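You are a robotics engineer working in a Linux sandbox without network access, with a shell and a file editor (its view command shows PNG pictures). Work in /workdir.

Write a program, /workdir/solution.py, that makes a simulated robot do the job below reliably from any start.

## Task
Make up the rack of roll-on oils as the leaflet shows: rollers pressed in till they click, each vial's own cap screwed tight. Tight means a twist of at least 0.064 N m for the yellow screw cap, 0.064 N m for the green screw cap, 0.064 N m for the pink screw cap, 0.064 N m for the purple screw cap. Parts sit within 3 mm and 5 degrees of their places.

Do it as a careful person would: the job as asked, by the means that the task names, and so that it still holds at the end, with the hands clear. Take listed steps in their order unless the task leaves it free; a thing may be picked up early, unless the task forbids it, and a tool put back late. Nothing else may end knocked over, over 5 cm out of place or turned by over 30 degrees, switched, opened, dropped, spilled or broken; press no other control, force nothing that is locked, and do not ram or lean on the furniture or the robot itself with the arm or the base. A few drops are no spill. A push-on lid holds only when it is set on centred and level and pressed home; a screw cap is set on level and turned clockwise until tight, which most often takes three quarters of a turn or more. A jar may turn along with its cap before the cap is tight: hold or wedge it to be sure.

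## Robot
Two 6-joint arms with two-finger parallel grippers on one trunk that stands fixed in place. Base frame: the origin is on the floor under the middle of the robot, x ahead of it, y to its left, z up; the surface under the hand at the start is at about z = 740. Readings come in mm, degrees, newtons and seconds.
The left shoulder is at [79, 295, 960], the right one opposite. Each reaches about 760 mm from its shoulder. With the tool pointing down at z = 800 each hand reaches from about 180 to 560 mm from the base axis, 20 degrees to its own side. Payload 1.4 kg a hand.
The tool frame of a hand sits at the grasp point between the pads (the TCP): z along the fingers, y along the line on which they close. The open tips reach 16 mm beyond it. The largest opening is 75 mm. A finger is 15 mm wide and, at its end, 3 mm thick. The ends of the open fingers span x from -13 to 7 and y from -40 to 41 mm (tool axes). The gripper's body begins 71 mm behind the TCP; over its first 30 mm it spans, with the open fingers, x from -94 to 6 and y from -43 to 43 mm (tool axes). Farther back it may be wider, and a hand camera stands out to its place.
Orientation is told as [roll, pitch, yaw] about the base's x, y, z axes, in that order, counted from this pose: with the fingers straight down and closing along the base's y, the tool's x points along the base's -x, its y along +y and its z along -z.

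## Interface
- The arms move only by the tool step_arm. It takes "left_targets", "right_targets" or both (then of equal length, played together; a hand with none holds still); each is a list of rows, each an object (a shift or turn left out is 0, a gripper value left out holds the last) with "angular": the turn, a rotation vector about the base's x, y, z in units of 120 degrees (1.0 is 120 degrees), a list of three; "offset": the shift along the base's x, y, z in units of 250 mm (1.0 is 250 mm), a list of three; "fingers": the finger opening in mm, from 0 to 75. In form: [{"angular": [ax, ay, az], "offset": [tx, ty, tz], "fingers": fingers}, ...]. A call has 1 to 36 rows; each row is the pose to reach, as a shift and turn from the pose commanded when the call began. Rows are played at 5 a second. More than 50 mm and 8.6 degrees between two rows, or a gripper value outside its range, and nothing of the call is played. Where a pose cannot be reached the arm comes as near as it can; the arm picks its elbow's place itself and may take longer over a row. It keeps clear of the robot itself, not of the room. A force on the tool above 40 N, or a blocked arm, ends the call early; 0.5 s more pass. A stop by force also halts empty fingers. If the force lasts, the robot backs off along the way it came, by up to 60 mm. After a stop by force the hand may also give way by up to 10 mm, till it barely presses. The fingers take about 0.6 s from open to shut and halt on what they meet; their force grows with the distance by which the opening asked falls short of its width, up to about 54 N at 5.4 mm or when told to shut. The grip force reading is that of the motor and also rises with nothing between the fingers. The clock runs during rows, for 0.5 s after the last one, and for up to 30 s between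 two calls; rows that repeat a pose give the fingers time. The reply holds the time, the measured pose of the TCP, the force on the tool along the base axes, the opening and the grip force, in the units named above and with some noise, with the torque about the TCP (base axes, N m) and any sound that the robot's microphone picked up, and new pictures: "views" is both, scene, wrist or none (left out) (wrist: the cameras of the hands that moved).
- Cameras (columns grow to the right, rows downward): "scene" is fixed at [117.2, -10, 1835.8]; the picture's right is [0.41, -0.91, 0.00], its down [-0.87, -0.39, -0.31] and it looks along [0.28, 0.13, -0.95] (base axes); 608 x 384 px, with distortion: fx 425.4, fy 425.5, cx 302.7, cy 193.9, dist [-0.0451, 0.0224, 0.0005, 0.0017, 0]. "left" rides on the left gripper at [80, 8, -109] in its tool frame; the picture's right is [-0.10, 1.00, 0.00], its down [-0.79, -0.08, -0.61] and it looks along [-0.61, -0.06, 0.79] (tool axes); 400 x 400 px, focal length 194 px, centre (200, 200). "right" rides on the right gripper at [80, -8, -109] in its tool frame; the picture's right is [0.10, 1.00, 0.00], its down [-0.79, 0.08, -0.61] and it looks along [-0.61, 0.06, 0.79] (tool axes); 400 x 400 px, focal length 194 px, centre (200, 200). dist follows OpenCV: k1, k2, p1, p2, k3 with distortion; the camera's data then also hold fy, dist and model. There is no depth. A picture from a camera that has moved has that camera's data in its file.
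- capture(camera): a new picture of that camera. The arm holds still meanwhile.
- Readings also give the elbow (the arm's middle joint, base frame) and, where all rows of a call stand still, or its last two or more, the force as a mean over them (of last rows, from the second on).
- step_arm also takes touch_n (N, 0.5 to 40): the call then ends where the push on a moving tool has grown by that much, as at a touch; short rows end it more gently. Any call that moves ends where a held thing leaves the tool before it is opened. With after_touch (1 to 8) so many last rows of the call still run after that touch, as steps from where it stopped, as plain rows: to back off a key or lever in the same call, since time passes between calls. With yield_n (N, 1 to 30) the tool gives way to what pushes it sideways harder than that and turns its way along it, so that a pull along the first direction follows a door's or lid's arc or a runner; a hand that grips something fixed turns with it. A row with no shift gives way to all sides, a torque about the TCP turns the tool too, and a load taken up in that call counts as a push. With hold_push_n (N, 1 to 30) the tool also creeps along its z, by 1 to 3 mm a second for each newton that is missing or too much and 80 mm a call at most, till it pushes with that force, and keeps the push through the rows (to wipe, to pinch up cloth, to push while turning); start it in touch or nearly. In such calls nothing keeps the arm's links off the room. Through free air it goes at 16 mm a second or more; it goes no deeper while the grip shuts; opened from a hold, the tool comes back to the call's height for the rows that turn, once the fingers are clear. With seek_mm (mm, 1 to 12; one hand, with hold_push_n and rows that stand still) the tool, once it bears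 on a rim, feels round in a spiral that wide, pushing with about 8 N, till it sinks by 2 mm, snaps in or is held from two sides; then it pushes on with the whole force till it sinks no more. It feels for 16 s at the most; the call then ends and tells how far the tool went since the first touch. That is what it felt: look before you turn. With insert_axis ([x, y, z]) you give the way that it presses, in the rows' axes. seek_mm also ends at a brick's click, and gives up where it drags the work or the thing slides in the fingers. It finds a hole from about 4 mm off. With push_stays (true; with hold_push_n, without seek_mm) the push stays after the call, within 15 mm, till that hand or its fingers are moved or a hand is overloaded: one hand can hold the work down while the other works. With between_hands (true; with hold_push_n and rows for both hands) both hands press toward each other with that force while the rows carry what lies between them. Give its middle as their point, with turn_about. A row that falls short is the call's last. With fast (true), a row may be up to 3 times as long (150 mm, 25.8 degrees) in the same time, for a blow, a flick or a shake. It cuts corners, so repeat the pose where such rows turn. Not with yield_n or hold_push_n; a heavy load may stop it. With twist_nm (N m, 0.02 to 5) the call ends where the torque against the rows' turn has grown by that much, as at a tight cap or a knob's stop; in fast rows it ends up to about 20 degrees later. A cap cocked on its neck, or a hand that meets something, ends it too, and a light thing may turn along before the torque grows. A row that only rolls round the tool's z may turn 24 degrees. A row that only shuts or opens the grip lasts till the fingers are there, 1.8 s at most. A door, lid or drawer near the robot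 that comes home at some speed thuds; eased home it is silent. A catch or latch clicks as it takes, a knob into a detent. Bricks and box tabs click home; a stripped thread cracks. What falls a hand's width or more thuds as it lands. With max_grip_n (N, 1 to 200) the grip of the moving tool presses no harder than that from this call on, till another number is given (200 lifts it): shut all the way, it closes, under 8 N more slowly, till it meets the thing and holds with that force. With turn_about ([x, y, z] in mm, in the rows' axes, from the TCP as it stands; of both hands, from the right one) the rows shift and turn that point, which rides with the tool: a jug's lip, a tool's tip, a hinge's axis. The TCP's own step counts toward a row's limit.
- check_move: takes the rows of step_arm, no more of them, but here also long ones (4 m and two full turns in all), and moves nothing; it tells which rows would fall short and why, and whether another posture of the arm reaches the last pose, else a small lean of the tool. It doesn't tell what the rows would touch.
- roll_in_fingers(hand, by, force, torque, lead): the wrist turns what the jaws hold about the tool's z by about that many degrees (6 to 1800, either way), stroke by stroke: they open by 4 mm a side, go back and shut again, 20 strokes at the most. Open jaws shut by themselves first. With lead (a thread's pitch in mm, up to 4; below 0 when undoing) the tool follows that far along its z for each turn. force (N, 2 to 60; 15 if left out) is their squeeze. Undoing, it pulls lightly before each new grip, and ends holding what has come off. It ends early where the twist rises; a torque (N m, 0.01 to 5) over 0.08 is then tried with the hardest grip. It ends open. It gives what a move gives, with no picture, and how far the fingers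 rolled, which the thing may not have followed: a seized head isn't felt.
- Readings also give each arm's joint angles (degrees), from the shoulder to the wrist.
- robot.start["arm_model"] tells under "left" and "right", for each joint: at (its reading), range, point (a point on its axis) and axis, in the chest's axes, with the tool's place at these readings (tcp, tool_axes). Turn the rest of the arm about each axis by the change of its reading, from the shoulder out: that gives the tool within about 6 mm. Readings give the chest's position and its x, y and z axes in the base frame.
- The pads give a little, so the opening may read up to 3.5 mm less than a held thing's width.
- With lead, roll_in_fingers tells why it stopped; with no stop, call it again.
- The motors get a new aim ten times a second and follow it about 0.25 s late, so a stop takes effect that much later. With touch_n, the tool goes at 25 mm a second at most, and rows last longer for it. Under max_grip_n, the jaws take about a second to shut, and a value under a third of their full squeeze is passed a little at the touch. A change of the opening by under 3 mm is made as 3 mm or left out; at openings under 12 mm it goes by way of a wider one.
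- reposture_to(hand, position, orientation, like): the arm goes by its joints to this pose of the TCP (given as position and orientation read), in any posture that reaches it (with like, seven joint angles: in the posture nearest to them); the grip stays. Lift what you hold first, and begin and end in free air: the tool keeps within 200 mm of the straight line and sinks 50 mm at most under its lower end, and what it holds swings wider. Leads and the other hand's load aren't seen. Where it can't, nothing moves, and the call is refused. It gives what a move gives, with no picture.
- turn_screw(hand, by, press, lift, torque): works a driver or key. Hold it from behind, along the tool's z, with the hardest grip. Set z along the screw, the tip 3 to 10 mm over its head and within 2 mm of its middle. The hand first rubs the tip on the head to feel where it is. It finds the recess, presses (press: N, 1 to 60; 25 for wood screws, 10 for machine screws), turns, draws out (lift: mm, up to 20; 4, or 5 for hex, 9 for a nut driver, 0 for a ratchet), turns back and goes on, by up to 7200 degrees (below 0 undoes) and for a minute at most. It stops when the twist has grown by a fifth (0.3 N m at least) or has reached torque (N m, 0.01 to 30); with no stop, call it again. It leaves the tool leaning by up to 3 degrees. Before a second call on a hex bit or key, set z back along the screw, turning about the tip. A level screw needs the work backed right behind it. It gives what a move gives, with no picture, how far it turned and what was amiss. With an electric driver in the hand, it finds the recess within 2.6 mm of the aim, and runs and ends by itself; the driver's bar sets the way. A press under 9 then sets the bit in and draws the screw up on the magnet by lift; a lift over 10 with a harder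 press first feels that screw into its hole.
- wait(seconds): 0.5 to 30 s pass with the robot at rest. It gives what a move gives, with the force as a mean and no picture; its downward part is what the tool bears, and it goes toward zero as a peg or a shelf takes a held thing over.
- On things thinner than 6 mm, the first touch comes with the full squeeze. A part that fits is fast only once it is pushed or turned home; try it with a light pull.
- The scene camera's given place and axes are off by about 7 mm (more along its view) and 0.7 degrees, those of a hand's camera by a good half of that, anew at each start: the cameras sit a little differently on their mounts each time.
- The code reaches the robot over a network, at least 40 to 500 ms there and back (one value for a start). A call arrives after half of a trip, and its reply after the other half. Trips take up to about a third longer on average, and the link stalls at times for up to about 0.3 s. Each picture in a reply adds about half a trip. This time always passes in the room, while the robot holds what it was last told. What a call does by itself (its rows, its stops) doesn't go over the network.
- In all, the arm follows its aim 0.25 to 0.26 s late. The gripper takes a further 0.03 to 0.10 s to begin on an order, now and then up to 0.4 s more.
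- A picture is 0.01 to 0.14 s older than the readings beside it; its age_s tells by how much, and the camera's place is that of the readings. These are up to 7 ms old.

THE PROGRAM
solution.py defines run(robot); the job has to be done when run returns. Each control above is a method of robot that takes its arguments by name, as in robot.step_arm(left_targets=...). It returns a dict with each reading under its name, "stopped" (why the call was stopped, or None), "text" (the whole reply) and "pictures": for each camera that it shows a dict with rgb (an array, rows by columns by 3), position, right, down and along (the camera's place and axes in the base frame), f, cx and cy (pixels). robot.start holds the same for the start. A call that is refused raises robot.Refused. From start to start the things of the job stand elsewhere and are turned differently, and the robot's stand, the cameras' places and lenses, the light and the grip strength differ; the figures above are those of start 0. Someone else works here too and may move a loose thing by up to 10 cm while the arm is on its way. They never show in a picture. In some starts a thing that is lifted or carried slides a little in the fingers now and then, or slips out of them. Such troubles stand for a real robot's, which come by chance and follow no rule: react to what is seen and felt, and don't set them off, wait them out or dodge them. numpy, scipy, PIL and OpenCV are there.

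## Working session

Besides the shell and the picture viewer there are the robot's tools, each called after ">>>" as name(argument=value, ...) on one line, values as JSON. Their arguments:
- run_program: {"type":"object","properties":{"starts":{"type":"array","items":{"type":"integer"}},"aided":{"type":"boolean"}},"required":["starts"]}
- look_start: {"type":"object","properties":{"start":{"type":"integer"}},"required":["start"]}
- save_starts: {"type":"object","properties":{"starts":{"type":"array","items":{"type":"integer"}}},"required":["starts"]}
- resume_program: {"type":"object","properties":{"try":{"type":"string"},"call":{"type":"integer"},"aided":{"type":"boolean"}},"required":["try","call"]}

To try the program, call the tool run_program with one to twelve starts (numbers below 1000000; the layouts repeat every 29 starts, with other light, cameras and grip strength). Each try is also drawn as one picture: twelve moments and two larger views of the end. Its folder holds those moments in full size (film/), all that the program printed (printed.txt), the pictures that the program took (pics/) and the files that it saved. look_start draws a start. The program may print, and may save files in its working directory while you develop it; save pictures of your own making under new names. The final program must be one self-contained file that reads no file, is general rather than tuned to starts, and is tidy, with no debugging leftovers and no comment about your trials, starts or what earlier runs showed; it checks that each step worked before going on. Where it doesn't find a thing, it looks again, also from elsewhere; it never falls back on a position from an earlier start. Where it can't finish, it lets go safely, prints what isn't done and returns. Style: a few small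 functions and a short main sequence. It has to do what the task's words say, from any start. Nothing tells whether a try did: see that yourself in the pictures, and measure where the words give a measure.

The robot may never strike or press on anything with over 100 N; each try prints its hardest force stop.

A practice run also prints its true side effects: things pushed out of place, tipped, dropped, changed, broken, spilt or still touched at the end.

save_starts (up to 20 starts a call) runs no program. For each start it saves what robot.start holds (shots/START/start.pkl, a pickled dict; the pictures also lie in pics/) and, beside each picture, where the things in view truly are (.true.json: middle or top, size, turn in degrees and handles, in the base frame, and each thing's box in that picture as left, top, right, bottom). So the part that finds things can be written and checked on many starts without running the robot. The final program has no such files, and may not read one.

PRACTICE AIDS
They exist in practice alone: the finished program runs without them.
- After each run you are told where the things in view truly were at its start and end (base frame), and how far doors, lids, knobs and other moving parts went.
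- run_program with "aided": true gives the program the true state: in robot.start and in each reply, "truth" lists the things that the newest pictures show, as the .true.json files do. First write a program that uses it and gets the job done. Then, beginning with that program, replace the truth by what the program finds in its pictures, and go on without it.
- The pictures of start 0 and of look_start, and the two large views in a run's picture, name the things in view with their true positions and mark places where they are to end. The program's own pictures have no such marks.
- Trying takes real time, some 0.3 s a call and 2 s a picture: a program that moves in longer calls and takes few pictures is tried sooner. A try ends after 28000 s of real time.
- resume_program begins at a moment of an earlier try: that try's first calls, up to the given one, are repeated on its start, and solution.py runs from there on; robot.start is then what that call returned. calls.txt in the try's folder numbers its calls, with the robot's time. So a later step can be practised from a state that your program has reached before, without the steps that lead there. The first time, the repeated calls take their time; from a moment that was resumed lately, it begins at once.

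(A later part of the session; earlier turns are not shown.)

```bash
cd /workdir; ls -la . dev dev/src runs; cat dev/build.py
```

```text
.:
total 40
drwxr-xr-x  8 agent agent 4096 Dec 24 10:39 .
drwxr-xr-x 22 root  root  4096 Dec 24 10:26 ..
drwxr-xr-x  4 agent agent 4096 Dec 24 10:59 dev
drwxr-xr-x  2 agent agent 4096 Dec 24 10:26 pics
drwxr-xr-x  9 agent agent 4096 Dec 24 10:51 runs
drwxr-xr-x 42 agent agent 4096 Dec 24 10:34 shots
-rw-r--r--  1 agent agent 1467 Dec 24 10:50 solution.py
drwxr-xr-x  3 agent agent 4096 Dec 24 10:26 start0
drwxr-xr-x  2 agent agent 4096 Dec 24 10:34 view

dev:
total 87964
drwxr-xr-x 4 agent agent     4096 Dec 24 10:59 .
drwxr-xr-x 8 agent agent     4096 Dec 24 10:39 ..
drwxr-xr-x 2 agent agent     4096 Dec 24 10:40 __pycache__
-rw-r--r-- 1 agent agent      492 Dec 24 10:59 build.py
-rw-r--r-- 1 agent agent     3737 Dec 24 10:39 core.py
-rw-r--r-- 1 agent agent     1935 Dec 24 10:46 errm.py
-rw-r--r-- 1 agent agent     3594 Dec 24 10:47 errm2.py
-rw-r--r-- 1 agent agent     6089 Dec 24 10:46 fitpose.py
-rw-r--r-- 1 agent agent     1098 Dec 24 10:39 kin0.py
-rw-r--r-- 1 agent agent    24639 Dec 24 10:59 lib.py
-rw-r--r-- 1 agent agent      765 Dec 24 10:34 mont.py
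-rw-r--r-- 1 agent agent     1922 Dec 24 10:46 ov.py
-rw-r--r-- 1 agent agent  5445712 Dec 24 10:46 poses.pkl
-rw-r--r-- 1 agent agent 84492387 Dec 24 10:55 sets.pkl
drwxr-xr-x 2 agent agent     4096 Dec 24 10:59 src
-rw-r--r-- 1 agent agent      705 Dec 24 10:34 summ.py
-rw-r--r-- 1 agent agent      606 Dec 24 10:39 t1.py
-rw-r--r-- 1 agent agent     1187 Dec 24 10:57 t10.py
-rw-r--r-- 1 agent agent     2599 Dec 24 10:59 t11.py
-rw-r--r-- 1 agent agent      708 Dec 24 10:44 t2.py
-rw-r--r-- 1 agent agent     1014 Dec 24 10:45 t3.py
-rw-r--r-- 1 agent agent     1120 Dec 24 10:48 t4.py
-rw-r--r-- 1 agent agent      576 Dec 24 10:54 t5.py
-rw-r--r-- 1 agent agent      918 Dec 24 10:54 t6.py
-rw-r--r-- 1 agent agent      947 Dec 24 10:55 t7.py
-rw-r--r-- 1 agent agent     2463 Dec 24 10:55 t8.py
-rw-r--r-- 1 agent agent     1664 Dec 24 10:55 t9.py

dev/src:
total 40
drwxr-xr-x 2 agent agent  4096 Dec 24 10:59 .
drwxr-xr-x 4 agent agent  4096 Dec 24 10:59 ..
-rw-r--r-- 1 agent agent  2280 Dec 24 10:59 10_basics.py
-rw-r--r-- 1 agent agent  3720 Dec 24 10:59 20_arm_model.py
-rw-r--r-- 1 agent agent  5587 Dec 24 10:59 30_picture.py
-rw-r--r-- 1 agent agent 13052 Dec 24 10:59 40_calibration.py

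runs:
total 36
drwxr-xr-x 9 agent agent 4096 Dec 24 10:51 .
drwxr-xr-x 8 agent agent 4096 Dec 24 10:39 ..
drwxr-xr-x 3 agent agent 4096 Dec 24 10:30 002_start1
drwxr-xr-x 4 agent agent 4096 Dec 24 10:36 004_start0
drwxr-xr-x 4 agent agent 4096 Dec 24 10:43 005_start0
drwxr-xr-x 4 agent agent 4096 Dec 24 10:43 005_start13
drwxr-xr-x 4 agent agent 4096 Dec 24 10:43 005_start2
drwxr-xr-x 4 agent agent 4096 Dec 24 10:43 005_start29
drwxr-xr-x 4 agent agent 4096 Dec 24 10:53 006_start2
import sys,glob,os
src=''.join(open(f).read() for f in sorted(glob.glob('/workdir/dev/src/[0-9]*.py')))
open('/workdir/dev/lib.py','w').write(src)
if len(sys.argv)>1:
    extra='' if sys.argv[1]=='final' else ''.join('\n\n'+open('/workdir/dev/'+f).read() for f in ['devhooks.py']+sys.argv[1:])
    head='' if sys.argv[1]=='final' else "import os\nos.environ['OMP_NUM_THREADS']=os.environ['OPENBLAS_NUM_THREADS']='1'\n"
    open('/workdir/solution.py','w').write(head+src.rstrip()+'\n'+extra)
```

```bash
cd /workdir/dev; cat src/10_basics.py src/20_arm_model.py
```

```text
"""Makes up the rack of roll-on oils. Units: mm, degrees, newtons. Poses are 4 x 4 matrices in the base frame."""
from dataclasses import dataclass, field, replace
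from functools import cached_property

import cv2
import numpy as np

LEFT, RIGHT = 1, -1
HAND = {LEFT: 'left', RIGHT: 'right'}
COLOURS = ('yellow', 'green', 'pink', 'purple')
TABLE_Z, BOARD_Z = 740.0, 749.0
UP = np.array([0.0, 0.0, 1.0])

# Half length, half width, foot and top of the boxes. Their frames lie at z = 0, with x along the box.
BOXES = {'board': (340, 120, TABLE_Z, BOARD_Z), 'base': (119, 28, BOARD_Z, 777),
         'plate': (113, 23, BOARD_Z, 763), 'block': (88, 16, BOARD_Z, 762)}
SLOT_X = dict(zip(COLOURS, (-84.0, -28.0, 28.0, 84.0)))
FLOOR_Z, DOT_RADIUS = 754.0, 11.0


class Trouble(Exception):
    """A step did not work out."""


# ---------------------------------------------------------------- geometry

def unit(v):
    v = np.asarray(v, float)
    return v / (np.linalg.norm(v, axis=-1, keepdims=True) + 1e-12)


def turn(x=0.0, y=0.0, z=0.0):
    """The pose that turns by a rotation vector."""
    pose = np.eye(4)
    pose[:3, :3] = cv2.Rodrigues(np.radians([x, y, z], dtype=float))[0]
    return pose


def shift(x=0.0, y=0.0, z=0.0):
    pose = np.eye(4)
    pose[:3, 3] = x, y, z
    return pose


def inverse(pose):
    return np.linalg.inv(pose)


def carry(pose, points):
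    return np.asarray(points, float) @ pose[:3, :3].T + pose[:3, 3]


def turn_between(start, end):
    """The rotation vector that takes one pose's axes to the other's."""
    return np.degrees(cv2.Rodrigues(end[:3, :3] @ start[:3, :3].T)[0].ravel())


def blend(start, end, share):
    pose = turn(*share * turn_between(start, end)) @ start
    pose[:3, 3] = start[:3, 3] + share * (end[:3, 3] - start[:3, 3])
    return pose


def ring(count):
    angle = np.linspace(0, 2 * np.pi, count, endpoint=False)
    return np.c_[np.cos(angle), np.sin(angle), np.zeros(count)]


def ramp(value, zero, one):
    return np.clip((value - zero) / (one - zero), 0, 1)


FINGERS_DOWN = turn(y=180)


def tool_pose(position, heading, lean=0.0):
    """The tool at a position, its fingers leaning from straight down toward the heading."""
    return shift(*position) @ turn(z=heading) @ turn(y=-lean) @ FINGERS_DOWN


# ---------------------------------------------------------------- arm and gripper

JOINT_LOW = np.array([-148.0, -88, 18, -88, 2, -118])
JOINT_HIGH = np.array([173.0, 118, 175, 88, 178, 118])
LINKS = ((20, 0, 0), (0, 0, 264), (245, 0, 60), (0, 0, -74), (0, 0, 0), (-44, 0, -166.3))
WRIST_TO_TCP = np.array([44.0, 0, 166.3])

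# A finger's thickness and the x of its back edge, by the distance from its tip. Its front face is flat.
TIP_Z, FINGER_FRONT = 14.5, 7.0
FINGER_DEPTH = (0, 4, 10, 16, 22, 30, 40, 55, 68, 82)
FINGER_THICK = (2, 2.7, 3.75, 4.8, 5.8, 7.6, 11, 17, 21, 24)
FINGER_BACK = (-8, -11.6, -17, -21, -24.7, -29.6, -36, -50, -70, -94)

FOCAL, CENTRE, PIXELS = 194.1, 199.5, 400


def shoulder(side):
    return np.array([60.0, 300.0 * side, 960.0])


def forward(side, q):
    """The tool's pose at joint angles q, with each joint's point and axis."""
    axes = ((0, 0, -side), (0, 1, 0), (0, 1, 0), (0, 1, 0), (side, 0, 0), (0, 0, side))
    pose, joints = shift(*shoulder(side)), []
    for axis, angle, link in zip(np.array(axes, float), q - np.array([0, 0, 90, 90, 90, 0]), LINKS):
        joints.append((pose[:3, 3], pose[:3, :3] @ axis))
        pose = pose @ turn(*axis * angle) @ shift(*link)
    return pose @ FINGERS_DOWN, np.array(joints)


def backward(side, poses):
    """The joint angles of one or many poses; not a number where the arm is too short."""
    axes = poses[..., :3, :3]
    wrist = poses[..., :3, 3] - axes @ WRIST_TO_TCP - shoulder(side)
    swing = np.arctan2(wrist[..., 1], wrist[..., 0])
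    cos, sin = np.cos(swing)[..., None], np.sin(swing)[..., None]
    flipped = axes * [-1, 1, -1]
    outward = cos * flipped[..., 0, :] + sin * flipped[..., 1, :]
    across = cos * flipped[..., 1, :] - sin * flipped[..., 0, :]
    pitch = np.arctan2(outward[..., 2], flipped[..., 2, 2])
    x = np.hypot(wrist[..., 0], wrist[..., 1]) - 20 + 74 * np.sin(pitch)
    z = wrist[..., 2] + 74 * np.cos(pitch)
    upper, fore = 264.0, np.hypot(245, 60)
    with np.errstate(invalid='ignore'):
        bend = np.arccos((x * x + z * z - upper ** 2 - fore ** 2) / (2 * upper * fore))
    lift = np.arctan2(x, z) - np.arctan2(fore * np.sin(bend), upper + fore * np.cos(bend))
    elbow = bend + np.arctan2(60, 245)
    return np.degrees(np.stack([-side * swing, lift, elbow, pitch - lift - elbow + np.pi,
                                np.pi / 2 - side * np.arcsin(np.clip(across[..., 2], -1, 1)),
                                side * np.arctan2(across[..., 0], across[..., 1])], -1))


def weight_levers(side, q):
    """The lever of the hand's weight about each joint, in units of 100 mm."""
    tool, joints = forward(side, q)
    return (np.cross(carry(tool, (-44, 0, -106)) - joints[:, 0], -UP) * joints[:, 1]).sum(1) / 100


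def camera_mount(side):
    """The hand camera in the tool's frame, by design: x to the picture's right, y down it, z along the view."""
    along = unit([-0.609, -0.0597 * side, 0.791])
    right = unit(np.cross([-0.787, -0.077 * side, -0.612], along))
    mount = shift(80, 8 * side, -109.5)
    mount[:3, :3] = np.c_[right, np.cross(along, right), along]
    return mount


def finger_corners(opening, depths=FINGER_DEPTH):
    """The corners of both fingers' cross sections: finger, section, corner, xyz."""
    thick, back = np.interp(depths, FINGER_DEPTH, FINGER_THICK), np.interp(depths, FINGER_DEPTH, FINGER_BACK)
    one = np.array([[(x, opening / 2 + y, TIP_Z - d) for x, y in ((FINGER_FRONT, 0), (FINGER_FRONT, t), (b, t), (b, 0))]
                    for d, t, b in zip(depths, thick, back)])
    return np.array([one, one * [1, -1, 1]])


def box_corners(xs, ys, zs):
    return np.array([(x, y, z) for x in xs for y in ys for z in zs], float)
```

```bash
cd /workdir/dev; cat src/30_picture.py src/40_calibration.py
```

```text
# ---------------------------------------------------------------- pictures

BOARD_CHROMA = np.array([-0.25, -0.13], np.float32)


def project(camera, points):
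    """The pixels of points; those behind the camera land far outside the picture."""
    seen = (points - camera[:3, 3]) @ camera[:3, :3]
    return seen[..., :2] / np.maximum(seen[..., 2:], 1.0) * FOCAL + CENTRE


def on_level(camera, pixels, z):
    """Where the rays of pixels meet the height z."""
    pixels = np.asarray(pixels, float)
    rays = np.concatenate([(pixels - CENTRE) / FOCAL, np.ones_like(pixels[..., :1])], -1) @ camera[:3, :3].T
    return camera[:3, 3] + rays * (z - camera[2, 3]) / np.minimum(rays[..., 2:], -1e-3)


def sample(image, pixels, outside=0.0):
    """An image's values at pixels, between the grid points too."""
    flat = pixels.reshape(-1, 2).astype(np.float32)
    rows = np.resize(flat, (len(flat) // 1024 + 1, 1024, 2))
    values = cv2.remap(image, rows, None, cv2.INTER_LINEAR, borderValue=(outside,) * 4)
    return values.reshape(-1, *image.shape[2:])[:len(flat)].reshape(*pixels.shape[:-1], *image.shape[2:])


def paint(mask, pixels):
    """Fills the convex hull of pixels."""
    hull = cv2.convexHull(np.round(np.clip(pixels.reshape(-1, 2), -2000, 2000) * 8).astype(np.int32))
    cv2.fillConvexPoly(mask, hull, 1, shift=3)


def grow(mask, by):
    return cv2.dilate(mask.astype(np.uint8), cv2.getStructuringElement(cv2.MORPH_ELLIPSE, (2 * by + 1,) * 2))


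class Picture:
    """A hand camera's picture with its colour layers, each from 0 to 1."""

    def __init__(self, side, rgb, q, opening, cast):
        self.side, self.q, self.opening = side, q, opening
        self.rgb = rgb.astype(np.float32)
        self.levers = weight_levers(side, q)
        self.camera = self.tool = self.free = None
        logs = np.log(cv2.GaussianBlur(self.rgb, (0, 0), 0.7) + 6)
        self.light = logs.mean(2)
        chroma = logs[..., ::2] - logs[..., 1:2]
        self.cast = colour_cast(chroma[:260:2, ::2][self.light[:260:2, ::2] > 3.5], cast)
        self.red, self.blue = cv2.split(chroma - self.cast)

    @cached_property
    def layers(self):
        red, blue = self.red, self.blue
        warmth = red + 0.45 * blue
        layers = {
            'board': ramp(red, -0.02, -0.14) * ramp(red, -0.6, -0.45) * ramp(blue, -0.5, -0.35) * ramp(blue, 0.17, 0.07),
            'wood': ramp(red, 0.04, 0.14) * ramp(blue, -0.14, -0.24) * ramp(warmth, 0.16, 0.1) * ramp(warmth, -0.25, -0.1),
            'plate': ramp(warmth, 0.09, 0.15) * ramp(warmth, 0.36, 0.28) * ramp(blue, -0.08, -0.16),
            'white': ramp(np.hypot(red, blue + 0.05), 0.19, 0.1) * ramp(self.light, 3.9, 4.3),
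            'yellow': ramp(blue, -0.7, -1.05) * ramp(warmth, -0.08, -0.22) * ramp(red, -0.1, 0.05),
            'green': ramp(red, -0.36, -0.56) * ramp(blue, -0.25, -0.42),
            'pink': ramp(red, 0.2, 0.38) * ramp(blue, -0.15, 0.0) * ramp(red - blue, 0.0, 0.15),
            'purple': ramp(blue, 0.12, 0.38) * ramp(blue - red, -0.02, 0.12),
            'dark': ramp(self.light, 4.5, 3.9) * ramp(np.hypot(red, blue + 0.05), 0.3, 0.2)}
        return {name: layer.astype(np.float32) for name, layer in layers.items()}

    def place(self, tool, camera, margin=2):
        """Takes note of where the picture was taken and of which pixels the gripper leaves free."""
        self.tool, self.camera = tool, camera
        hidden = np.zeros((PIXELS, PIXELS), np.uint8)
        for finger in project(camera, carry(tool, finger_corners(self.opening))):
            for section in range(len(finger) - 1):
                paint(hidden, finger[section:section + 2])
        paint(hidden, project(camera, carry(tool, box_corners((-94, 9), (-52, 52), (-64, -135)))))
        self.free = 1 - grow(hidden, margin).astype(np.float32)


def colour_cast(chroma, last):
    """How far the board's colour is off in a picture; the last value where too little of the board shows."""
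    mode = BOARD_CHROMA + last
    for radius in (0.16, 0.11, 0.08, 0.06):
        near = chroma[np.linalg.norm(chroma - mode, axis=1) < radius]
        if len(near) < 1500:
            return last
        mode = near.mean(0)
    return mode - BOARD_CHROMA


def exact_edges(picture, pixels, normals):
    """Where, near pixels, the colour is half way from one side's to the other's; and how much the sides differ."""
    steps = np.arange(-2.75, 2.8, 0.25)
    colours = sample(picture.rgb, pixels[:, None] + steps[:, None] * normals[:, None])
    first, last = colours[:, :3].mean(1, keepdims=True), colours[:, -3:].mean(1, keepdims=True)
    contrast = ((last - first) ** 2).sum(2)
    share = np.clip(((colours - first) * (last - first)).sum(2) / (contrast + 1), -0.2, 1.2)
    offset = np.clip(2.875 - 0.25 * share.sum(1), -1.5, 1.5)
    return pixels + offset[:, None] * normals, np.sqrt(contrast[:, 0])


def find_edges(picture, layer, pixels, normals, span):
    """Looks along normals for where a layer rises. Gives the edges' pixels and which of them are sound."""
    steps = np.arange(-span - 3, span + 3.1, 0.5)
    sums = np.cumsum(sample(layer, pixels[:, None] + steps[:, None] * normals[:, None]), 1)
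    rise = (sums[:, 12:] - sums[:, 6:-6] - sums[:, 6:-6] + sums[:, :-12]) / 6
    offsets = steps[6:-6] + 0.25
    best = np.argmax(rise - 0.25 * np.abs(offsets) / span, 1)
    edges, contrast = exact_edges(picture, pixels + offsets[best, None] * normals, normals)
    inside = ((edges > 3) & (edges < PIXELS - 4)).all(1)
    return edges, (rise[np.arange(len(best)), best] > 0.45) & (contrast > 15) & inside


# ---------------------------------------------------------------- calibration

# Mean and spread of what makes the tool and its camera lie elsewhere than the motors say.
ARM_TERMS = {'zero': ([0] * 6, [0.7, 0.8, 0.8, 4, 2.5, 4]),
             'sag': ([0, 0.1, 0.05, 0.6, 0.5, 0], [0.001, 0.15, 0.15, 0.3, 0.3, 0.001]),
             'play': ([0] * 6, [0.12, 0.07, 0.07, 0.12, 0.12, 0.12]),
             'stand': ([0, 0, -4, 0, -0.7, 0], [15, 5, 10, 0.3, 0.5, 0.001]),
             'tip': ([0] * 3, [1, 1, 3]),
             'mount': ([0] * 6, [4, 4, 5, 0.3, 0.3, 0.3])}
UNKNOWN_PLACE = (30.0, 30.0, 8.0)


@dataclass
class Edges:
    """Points on a thing's edges, in its own frame, with their direction and the way to the layer's side."""
    owner: str
    layer: str
    points: np.ndarray
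    along: np.ndarray
    toward: np.ndarray


def straight_edges(owner, layer, segments, spacing):
    """Edges along segments, each given as start, end and the way to the layer's side."""
    rows = []
    for start, end, toward in segments:
        count = max(1, int(np.linalg.norm(end - start) / spacing))
        rows += [(start + (end - start) * (k + 0.5) / count, unit(end - start), toward) for k in range(count)]
    return Edges(owner, layer, *np.array(rows, float).transpose(1, 0, 2))


def box_edges(name, eye):
    """Where a box meets the board's colour, as seen from a point in the box's frame."""
    length, width, foot, top = BOXES[name]
    corners = np.array([(length, width, 0), (-length, width, 0), (-length, -width, 0), (length, -width, 0)], float)
    outward = np.array([(0, 1, 0), (-1, 0, 0), (0, -1, 0), (1, 0, 0)], float)
    faces_eye = ((eye - corners) * outward).sum(1) > 0
    segments = []
    for k in range(4):
        level = UP * (foot if faces_eye[k] and name != 'board' else top)
        segments.append((corners[k] + level, corners[(k + 1) % 4] + level, outward[k] * (-1 if name == 'board' else 1)))
        if name != 'board' and faces_eye[k] != faces_eye[k - 1]:
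            segments.append((corners[k] + UP * foot, corners[k] + UP * top, outward[k if faces_eye[k] else k - 1] * 1e-3
                             + outward[k - 1 if faces_eye[k] else k]))
    return straight_edges(name, 'board', segments, 9 if name == 'board' else 5)


def dot_edges(colour, eye):
    """The part of a coloured dot's rim that shows over the walls of the empty base."""
    outward = ring(12)
    points = np.array([SLOT_X[colour], 0, FLOOR_Z]) + DOT_RADIUS * outward
    at_rim = points + (eye - points) * (BOXES['base'][3] - FLOOR_Z) / (eye[2] - FLOOR_Z)
    shown = (np.abs(at_rim[:, :2]) < (102, 20)).all(1)
    return Edges('base', colour, points[shown], np.cross(UP, outward)[shown], -outward[shown])


def finger_edges(opening):
    """The outline of the open fingers' ends, as their own camera sees it."""
    segments = []
    for sign, finger in zip((1, -1), finger_corners(opening, FINGER_DEPTH[:6]) + [0, 0, 0]):
        inward, gap = np.array([0.0, -sign, 0]), np.array([0, 0.3 * sign, 0])
        segments += [(a[1], b[1], inward) for a, b in zip(finger, finger[1:])]
        segments += [(a[3] + gap, b[3] + gap, -inward) for a, b in zip(finger, finger[1:])]
        segments += [(finger[0, 0] + gap, finger[0, 3] + gap, -inward), (finger[0, 0], finger[0, 1], -UP)]
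    return straight_edges('tool', 'dark', segments, 2)


class Calibration:
    """A Kalman filter on both arms' errors and on the places of the boxes, fed with the edges in pictures."""

    def __init__(self):
        terms = {(side, name): term for side in HAND for name, term in ARM_TERMS.items()}
        terms.update({name: ([0, 0, 0], UNKNOWN_PLACE) for name in BOXES})
        ends = np.cumsum([len(mean) for mean, _ in terms.values()])
        self.index = {key: np.arange(end - len(terms[key][0]), end) for key, end in zip(terms, ends)}
        self.state = np.concatenate([mean for mean, _ in terms.values()]).astype(float)
        self.covariance = np.diag(np.concatenate([spread for _, spread in terms.values()]) ** 2)
        self.last_q = {}
        self.boxes = set()
        self.dots_show = True

    def stand(self, side, state):
        error = state[self.index[side, 'stand']]
        return shift(*shoulder(side) + error[:3]) @ turn(*error[3:]) @ shift(*-shoulder(side))

    def joint_errors(self, side, levers, state):
        return state[self.index[side, 'zero']] + state[self.index[side, 'play']] + state[self.index[side, 'sag']] * levers

    def tool(self, side, q, levers=None, state=None):
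        """The tool's true pose at the readings q."""
        state = self.state if state is None else state
        levers = weight_levers(side, q) if levers is None else levers
        pose = forward(side, q + self.joint_errors(side, levers, state))[0]
        return self.stand(side, state) @ pose @ shift(*state[self.index[side, 'tip']])

    def mount(self, side, state=None):
        error = (self.state if state is None else state)[self.index[side, 'mount']]
        return shift(*error[:3]) @ turn(*error[3:]) @ camera_mount(side)

    def true_joints(self, side, poses):
        return backward(side, inverse(self.stand(side, self.state)) @ poses @ shift(*-self.state[self.index[side, 'tip']]))

    def readings(self, side, pose):
        """The readings at which the tool truly has this pose."""
        q = self.true_joints(side, pose)
        if np.isnan(q).any():
            raise Trouble('a pose is out of reach')
        first = q - self.joint_errors(side, weight_levers(side, q), self.state)
        return q - self.joint_errors(side, weight_levers(side, first), self.state)

    def leeway(self, side, poses):
        """How many degrees each pose keeps from the nearest end of a joint; below 0 out of reach."""
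        true = self.true_joints(side, poses)
        read = true - self.state[self.index[side, 'zero']]
        room = np.minimum(np.minimum(true, read) - JOINT_LOW, JOINT_HIGH - np.maximum(true, read))
        return np.nan_to_num(room.min(-1), nan=-90.0)

    def box(self, name, state=None):
        x, y, heading = (self.state if state is None else state)[self.index[name]]
        return shift(x, y) @ turn(z=heading)

    def set_box(self, name, place, spread=(5, 5, 2)):
        """Starts afresh with a box at x, y and heading."""
        index = self.index[name]
        self.state[index] = place
        self.covariance[index, :] = self.covariance[:, index] = 0
        self.covariance[index, index] = np.square(spread)
        self.boxes.add(name)

    def loosen(self, name, spread):
        self.covariance[self.index[name], self.index[name]] += np.square(spread)

    def moved(self, side, q):
        """The joints' play is forgotten as the arm moves on."""
        travel = np.abs(q - self.last_q.get(side, q + 90))
        kept = np.ones(len(self.state))
        index = self.index[side, 'play']
        kept[index] = np.exp(-travel / 2 - travel.max() / 30)
        self.state *= kept
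        self.covariance *= np.outer(kept, kept)
        self.covariance[index, index] += (1 - kept[index] ** 2) * np.square(ARM_TERMS['play'][1])
        self.last_q[side] = q

    def place(self, picture, margin=2):
        tool = self.tool(picture.side, picture.q, picture.levers)
        picture.place(tool, tool @ self.mount(picture.side), margin)

    def views(self, picture, owners, state):
        """The picture's camera in the frame of each owner."""
        mount = self.mount(picture.side, state)
        camera = self.tool(picture.side, picture.q, picture.levers, state) @ mount
        return {owner: mount if owner == 'tool' else inverse(self.box(owner, state)) @ camera for owner in owners}

    def match(self, picture, owners, span):
        """For each owner: its edge points that were found in the picture, their pixels and normals."""
        views, matches = self.views(picture, owners, self.state), []
        for owner, view in views.items():
            eye = view[:3, 3]
            groups = [finger_edges(picture.opening) if owner == 'tool' else box_edges(owner, eye)]
            if owner == 'base' and self.dots_show:
                groups += [dot_edges(colour, eye) for colour in COLOURS]
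            for edges in groups:
                pixels = project(view, edges.points)
                shown = ((pixels > 4) & (pixels < PIXELS - 5)).all(1)
                if shown.sum() < 2:
                    continue
                points, pixels = edges.points[shown], pixels[shown]
                normals = unit(project(view, points + 0.1 * edges.along[shown]) - pixels) @ [[0, -1], [1, 0]]
                normals *= np.sign(((project(view, points + 0.1 * edges.toward[shown]) - pixels) * normals).sum(1))[:, None]
                found, sound = find_edges(picture, picture.layers[edges.layer], pixels, normals, span)
                if owner != 'tool':
                    sound &= sample(picture.free, found) > 0.99
                matches.append((owner, points[sound], found[sound], normals[sound]))
        return matches

    def misfit(self, picture, matches, state):
        views = self.views(picture, {owner for owner, *_ in matches}, state)
        return np.concatenate([np.zeros(0)] + [((project(views[owner], points) - found) * normals).sum(1)
                                               for owner, points, found, normals in matches])

    def solve(self, prior, measures, scale):
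        """One robust Gauss-Newton step on measures, each a function of the state and the indices that it uses."""
        information = np.linalg.inv(self.covariance)
        gradient = information @ (self.state - prior)
        for measure, used in measures:
            misfit = measure(self.state)
            slopes = np.array([measure(self.state + 1e-3 * np.eye(len(self.state))[k]) - misfit for k in used]) * 1e3
            weighted = slopes / (1 + (misfit / scale) ** 2) ** 2 / (2 * scale) ** 2
            information[np.ix_(used, used)] += weighted @ slopes.T
            gradient[used] += weighted @ misfit
        self.state = self.state - np.linalg.solve(information, gradient)
        return np.linalg.inv(information)

    def used(self, side, owners):
        return np.concatenate([self.index[side, name] for name in ARM_TERMS] + [self.index[o] for o in owners if o != 'tool'])

    def learn(self, picture, owners, spans=(6, 3, 2)):
        """Takes in a picture. Tells for each owner how many of its edge points fit."""
        self.moved(picture.side, picture.q)
        prior = self.state.copy()
        for span in spans:
            self.place(picture, int(span / 2) + 2)
            matches = self.match(picture, owners, span)
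            measure = (lambda state: self.misfit(picture, matches, state), self.used(picture.side, owners))
            covariance = self.solve(prior, [measure], span / 3)
        self.covariance = (covariance + covariance.T) / 2
        self.place(picture)
        return {owner: int((np.abs(self.misfit(picture, [m for m in matches if m[0] == owner], self.state)) < 1).sum())
                for owner in owners}

    def find_board(self, pictures):
        """A first rough calibration that lays the green area's outline in all pictures on one rectangle."""
        outlines = []
        for picture in pictures:
            self.place(picture, 12)
            outlines.append(board_outline(picture))
        seen = np.concatenate([on_level(p.camera, o, BOARD_Z) for p, o in zip(pictures, outlines)])[:, :2]
        seen = seen[(np.abs(seen - (500, 0)) < (400, 750)).all(1)]
        if len(seen) < 100:
            raise Trouble('the board is not in view')
        middle, (a, b), heading = cv2.minAreaRect(seen.astype(np.float32))
        self.set_box('board', (*middle, heading + 90 * (a < b)), UNKNOWN_PLACE)

        def off_outline(picture, outline):
            def measure(state):
                points = on_level(self.views(picture, ['board'], state)['board'], outline, BOARD_Z)
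                return (np.abs(points[:, :2]) - BOXES['board'][:2]).max(1)
            return measure, self.used(picture.side, ['board'])

        prior = self.state.copy()
        for scale in (60, 30, 15, 8, 5, 3, 2):
            self.solve(prior, [off_outline(p, o) for p, o in zip(pictures, outlines)], scale)


def board_outline(picture):
    """Pixels on the outer border of the board's colour."""
    green = cv2.morphologyEx(((picture.layers['board'] > 0.5) * picture.free).astype(np.uint8), cv2.MORPH_OPEN, np.ones((5, 5)))
    contours = [c[:, 0] for c in cv2.findContours(green, cv2.RETR_EXTERNAL, cv2.CHAIN_APPROX_NONE)[0]
                if cv2.contourArea(c) > 400]
    contours = [c for c in contours if np.linalg.norm(on_level(picture.camera, c.mean(0), BOARD_Z)[:2] - (500, 0)) < 650]
    if not contours:
        return np.zeros((0, 2))
    pixels = np.concatenate(contours)
    hull = np.zeros_like(green)
    paint(hull, pixels)
    outer = grow(1 - hull, 2) * (1 - grow(np.pad(1 - picture.free[1:-1, 1:-1], 1, constant_values=1), 4))
    return pixels[outer[pixels[:, 1], pixels[:, 0]] > 0][::4].astype(float)
```

```bash
cd /workdir/dev; cat core.py; cat t11.py; cat ../solution.py; cat mont.py summ.py; python3 summ.py | head -70
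```

```text
import numpy as np, pickle, os, time
from scipy.spatial.transform import Rotation as Rot
DOWN=np.diag([-1.,1,-1])
SIDE={'left':1,'right':-1}
LO=np.array([-148,-88,2,-88,2,-118.]);HI=np.array([173,118,175,88,178,118.])
def rv(v): return Rot.from_rotvec(v,degrees=True).as_matrix()
def rx(a): return rv([a,0,0])
def ry(a): return rv([0,a,0])
def rz(a): return rv([0,0,a])
def rpy(a): return Rot.from_euler('xyz',a,degrees=True).as_matrix()@DOWN
def ori(yaw,lean,roll=0): return rz(yaw)@ry(-lean)@rx(roll)@DOWN
def fk(h,q,full=False):
    s=SIDE[h]
    R=rz(-s*q[0]);p=np.array([60,300*s,960.])+R@[20,0,0];pts=[p]
    R=R@ry(q[1]);p=p+R@[0,0,264];pts.append(p)
    R=R@ry(q[2]-90);p=p+R@[245,0,60];pts.append(p)
    R=R@ry(q[3]-90);p=p+R@[0,0,-74];pts.append(p)
    R=R@rx(s*(q[4]-90))@rz(s*q[5]);p=p+R@[-44,0,-166.3]
    return (p,R@DOWN,pts) if full else (p,R@DOWN)
def ik(h,p,R):
    s=SIDE[h];w=np.asarray(p)-R@[44,0,166.3]-[60,300*s,960]
    az=np.degrees(np.arctan2(w[1],w[0]))
    th,a,b=Rot.from_matrix(rz(-az)@R@DOWN).as_euler('YXZ',degrees=True)
    x=np.hypot(w[0],w[1])-20+74*np.sin(np.radians(th));z=w[2]+74*np.cos(np.radians(th))
    l1,l2=264,np.hypot(245,60);d=np.hypot(x,z)
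    c=(d*d-l1*l1-l2*l2)/(2*l1*l2)
    if abs(c)>1: return None
    e=np.arccos(c);q2=np.degrees(np.arctan2(x,z)-np.arctan2(l2*np.sin(e),l1+l2*np.cos(e)))
    q3=np.degrees(e)+np.degrees(np.arctan2(60,245))
    return np.array([-s*az,q2,q3,th-q2-q3+180,90+s*a,s*b])
def ok(h,p,R,m=3):
    q=ik(h,p,R)
    return q is not None and (q>LO+m).all() and (q<HI-m).all() and q[2]>22
def joints(o,h): return np.array(o[h+'_joint angles'])[[0,1,3,4,5,6]]
class Rob:
    def __init__(s,robot):
        s.r=robot;s.o=robot.start;s.log=[];s.cmd={h:s.pose(h) for h in SIDE};s.rec('start',{},s.o)
    def pose(s,h): return np.array(s.o[h+'_position']),rpy(s.o[h+'_orientation'])
    def q(s,h): return joints(s.o,h)
    def rec(s,name,k,o):
        s.log.append(dict(name=name,args=k,o=o,cmd=dict(s.cmd),wall=time.time()))
    def save(s): pickle.dump(s.log,open('log.pkl','wb'))
    def call(s,name,**k):
        o=getattr(s.r,name)(**k)
        if 'left_position' in o: s.o=o
        s.rec(name,k,o);return o
    def rows(s,h,path,f=None):
        p0,R0=s.cmd[h];rows=[]
        for p,R in path:
            r={'offset':list((p-p0)/250),'angular':list(Rot.from_matrix(R@R0.T).as_rotvec(degrees=True)/120)}
            if f is not None:r['fingers']=f
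            rows.append(r)
        return rows
    def play(s,h,path,f=None,**k):
        while path:
            part,path=path[:36],path[36:]
            rows=s.rows(h,part,f);s.cmd[h]=part[-1]
            kk=dict(k)
            if path: kk.pop('views',None)
            o=s.call('step_arm',**{h+'_targets':rows},**kk)
            if o['stopped'] or 'out of reach' in o['text']:
                print('!!',o['stopped'],[l for l in o['text'].split('\n') if 'reach' in l or 'stopped' in l]);s.cmd[h]=s.pose(h);break
        return o
    def line(s,h,p,R,step=30,hold=2):
        p0,R0=s.cmd[h];p=np.array(p,float);w=Rot.from_matrix(R@R0.T).as_rotvec(degrees=True)
        n=max(1,int(np.ceil(max(np.linalg.norm(p-p0)/step,np.linalg.norm(w)/7))))
        return [(p0+(p-p0)*i/n,rv(w*i/n)@R0) for i in list(range(1,n+1))+[n]*hold]
    def go(s,h,p,R,f=None,step=30,hold=2,**k): return s.play(h,s.line(h,p,R,step,hold),f,**k)
    def goj(s,h,p,R,f=None,hold=2,**k):
        q0=ik(h,*s.cmd[h]);q1=ik(h,p,R)
        n=1
        while True:
            path=[fk(h,q0+(q1-q0)*i/n) for i in range(n+1)]
            if all(np.linalg.norm(a[0]-b[0])<35 and Rot.from_matrix(a[1]@b[1].T).magnitude()<np.radians(8) for a,b in zip(path,path[1:])):break
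            n+=1
        return s.play(h,path[1:]+[path[-1]]*hold,f,**k)
import os;os.environ['OMP_NUM_THREADS']=os.environ['OPENBLAS_NUM_THREADS']='1'
from lib import *
import pickle,time,lib
from ov import truth
np.set_printoptions(precision=2,suppress=True,linewidth=170)
def readq(o,side):
    h=HAND[side];r,p,y=o[h+'_orientation'];return backward(side,shift(*o[h+'_position'])@turn(z=y)@turn(y=p)@turn(x=r)@FINGERS_DOWN)
NAMES={'oil board':'board','bamboo base':'base','hole plate':'plate','roller block':'block'}
RES={}
for run in ['005_start13','005_start0','005_start29','005_start2']:
    L=pickle.load(open(f'/workdir/runs/{run}/log.pkl','rb'));tr={NAMES[t['name']]:t for t in truth(L) if t['name'] in NAMES}
    pics=[];cast={1:np.zeros(2,'f4'),-1:np.zeros(2,'f4')}
    for e in L:
        for side,h in HAND.items():
            if h in e['o'].get('pictures',{}):
                pics.append(Picture(side,e['o']['pictures'][h]['rgb'],readq(e['o'],side),e['o'][h+'_grip_width'],cast[side]));cast[side]=pics[-1].cast
    c=Calibration();t0=time.time();c.find_board(pics[2:7]+pics[24:30]);print(run,'board',c.state[c.index['board']],tr['board']['centre'],time.time()-t0)
    B=c.box('board');Bt=shift(*tr['board']['centre'][:2])@turn(z=tr['board']['yaw']+(180 if B[1,0]>0 else 0));W=B@inverse(Bt)
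    for n in ['base','plate','block']:
        T=W@shift(*tr[n]['centre'][:2])@turn(z=tr[n]['yaw']);c.set_box(n,(T[0,3],T[1,3],np.degrees(np.arctan2(T[1,0],T[0,0]))))
    for side in HAND:
        c.learn([p for p in pics if p.side==side][0],['tool'],(14,8,4,2))
    errs=[];t0=time.time()
    for p in pics[2:]:
        c.moved(p.side,p.q);pred=c.tool(p.side,p.q);own=['board','base','plate','block']+(['tool'] if p.opening>30 else [])
        n=c.learn(p,own);errs.append(np.r_[p.tool[:3,3]-pred[:3,3],turn_between(pred,p.tool)])
        for m in c.match(p,own,2):
            if len(m[1]):RES.setdefault(m[0],[]).append(np.c_[m[1],c.misfit(p,[m],c.state)])
    errs=np.array(errs);print(' t/pic',(time.time()-t0)/len(errs),'innov rms',np.sqrt((errs[np.r_[8:22,30:44]]**2).mean(0)),'max',abs(errs).max(0))
    for side in HAND:print('  ',*[f'{k} {c.state[c.index[side,k]]}' for k in ARM_TERMS if k!='play'])
    print('  ',[ (inverse(c.box('board'))@c.box(n))[:2,3] for n in ['base','plate','block']])
for k,v in RES.items():
    v=np.concatenate(v)
    if k=='base':
        d=abs(v[:,2]-FLOOR_Z)<1e-6;print('dots',d.sum(),np.median(v[d,3]),np.median(abs(v[d,3])),[np.median((v[:,3]*(v[:,0]-x)/11)[d&(abs(v[:,0]-x)<12)&(abs(v[:,0]-x)>7)]).round(2) for x in SLOT_X.values()]);v=v[~d]
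    print(k,len(v),np.median(v[:,3]).round(2),np.median(abs(v[:,3])).round(2))
import sys; sys.path.insert(0,'/workdir/dev')
from core import *
np.set_printoptions(precision=2,suppress=True,linewidth=160)
def run(robot):
    r=Rob(robot);h='left'
    r.goj('right',np.array([230,-500,960.]),ori(-50,0))
    p=np.array([450,150,870.]);R=ori(-10,10)
    r.goj(h,p,R)
    q0=ik(h,p,R)
    def show(tag):
        q=ik(h,*r.pose(h));qc=ik(h,*r.cmd[h]);print(tag,'cmd',qc-q0,'q',q-q0,'lag',qc-q,'p',r.pose(h)[0]-p,r.o[h+'_ft_force'])
    show('arr');r.call('wait',seconds=2);show('wait2');r.call('wait',seconds=8);show('wait8')
    for a in [.25,.5,.75,1,1.25,1.5,2,2.25,1.75,1.5,1.25,1,.75,.5,.25,0,-.25]:
        r.play(h,[fk(h,q0+a*np.array([.6,1.2,-1.2,.8,.8,.8]))]*2);show(a)
    for amp in [1.5,2.5]:
        r.play(h,[fk(h,q0+amp*(-1)**(i//2)*(1-i/16)*np.array([.4,1,-1,.4,.4,.4])) for i in range(17)]+[fk(h,q0)]);show('dither')
    for d in [[0,0,-10],[0,0,-20],[0,0,-30],[0,0,-28],[0,0,-20],[2,0,-20],[4,0,-20],[4,2,-20],[4,4,-20]]:
        r.go(h,p+d,R,hold=1);show(d)
    # gripper pictures
    r.goj(h,np.array([330,330,980.]),ori(-30,20))
    L=(np.array([440,60,1000.]),ori(-90,20))
    r.goj(h,np.array([400,100,1050.]),ori(-75,50))
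    for pr,Rr,f in [([390,-130,960],ori(0,0),75),([390,-130,960],ori(0,0),0),([380,-130,960],ori(90,0),75),([380,-130,960],ori(90,0),20),([380,-130,960],ori(-40,0),20)]:
        r.goj('right',np.array(pr,float),Rr,f=f,hold=5);r.call('capture',camera='left');r.call('capture',camera='scene')
    r.save()
import sys,cv2,numpy as np
def mont(files,cols,scale=1.0,out='view/m.png',labels=None):
    ims=[cv2.imread(f) if isinstance(f,str) else f for f in files]
    ims=[cv2.resize(i,None,fx=scale,fy=scale,interpolation=cv2.INTER_CUBIC) for i in ims]
    h=max(i.shape[0] for i in ims); w=max(i.shape[1] for i in ims)
    rows=(len(ims)+cols-1)//cols
    M=np.zeros((rows*h,cols*w,3),np.uint8)
    for k,i in enumerate(ims):
        r,c=divmod(k,cols); M[r*h:r*h+i.shape[0],c*w:c*w+i.shape[1]]=i
        lab=labels[k] if labels else (files[k][-28:] if isinstance(files[k],str) else str(k))
        cv2.putText(M,lab,(c*w+3,r*h+12),0,0.4,(0,255,255),1)
    cv2.imwrite(out,M)
if __name__=='__main__':
    mont(sys.argv[4:],int(sys.argv[1]),float(sys.argv[2]),sys.argv[3])
import json,pickle,numpy as np
for s in range(0,32):
    th={}
    for c in ['scene','left','right']:
        for t in json.load(open(f'shots/{s}/pics/000_{c}.true.json'))['things']:
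            th[(t['name'],tuple(t['centre']))]=t
    st=pickle.load(open(f'shots/{s}/start.pkl','rb'))
    p=st['pictures']['scene']
    print('==',s,'cam',p['position'],p['f'],p['rgb'].shape,'L',st['left_position'],'R',st['right_position'],st['chest position'])
    print('   '+'; '.join(f"{t['name'].replace(' oil','').replace(' screw','').replace(' insert','')} {[int(x) for x in t['centre']]} y{t['yaw']:.0f}"+(f" T{t['tilt']}" if t['tilt']>3 else '') for t in sorted(th.values(),key=lambda t:t['name'].split()[-1])))Traceback (most recent call last):
  File "/workdir/dev/summ.py", line 5, in <module>
    for t in json.load(open(f'shots/{s}/pics/000_{c}.true.json'))['things']:
                       ~~~~^^^^^^^^^^^^^^^^^^^^^^^^^^^^^^^^^^^^^
FileNotFoundError: [Errno 2] No such file or directory: 'shots/0/pics/000_scene.true.json'
```

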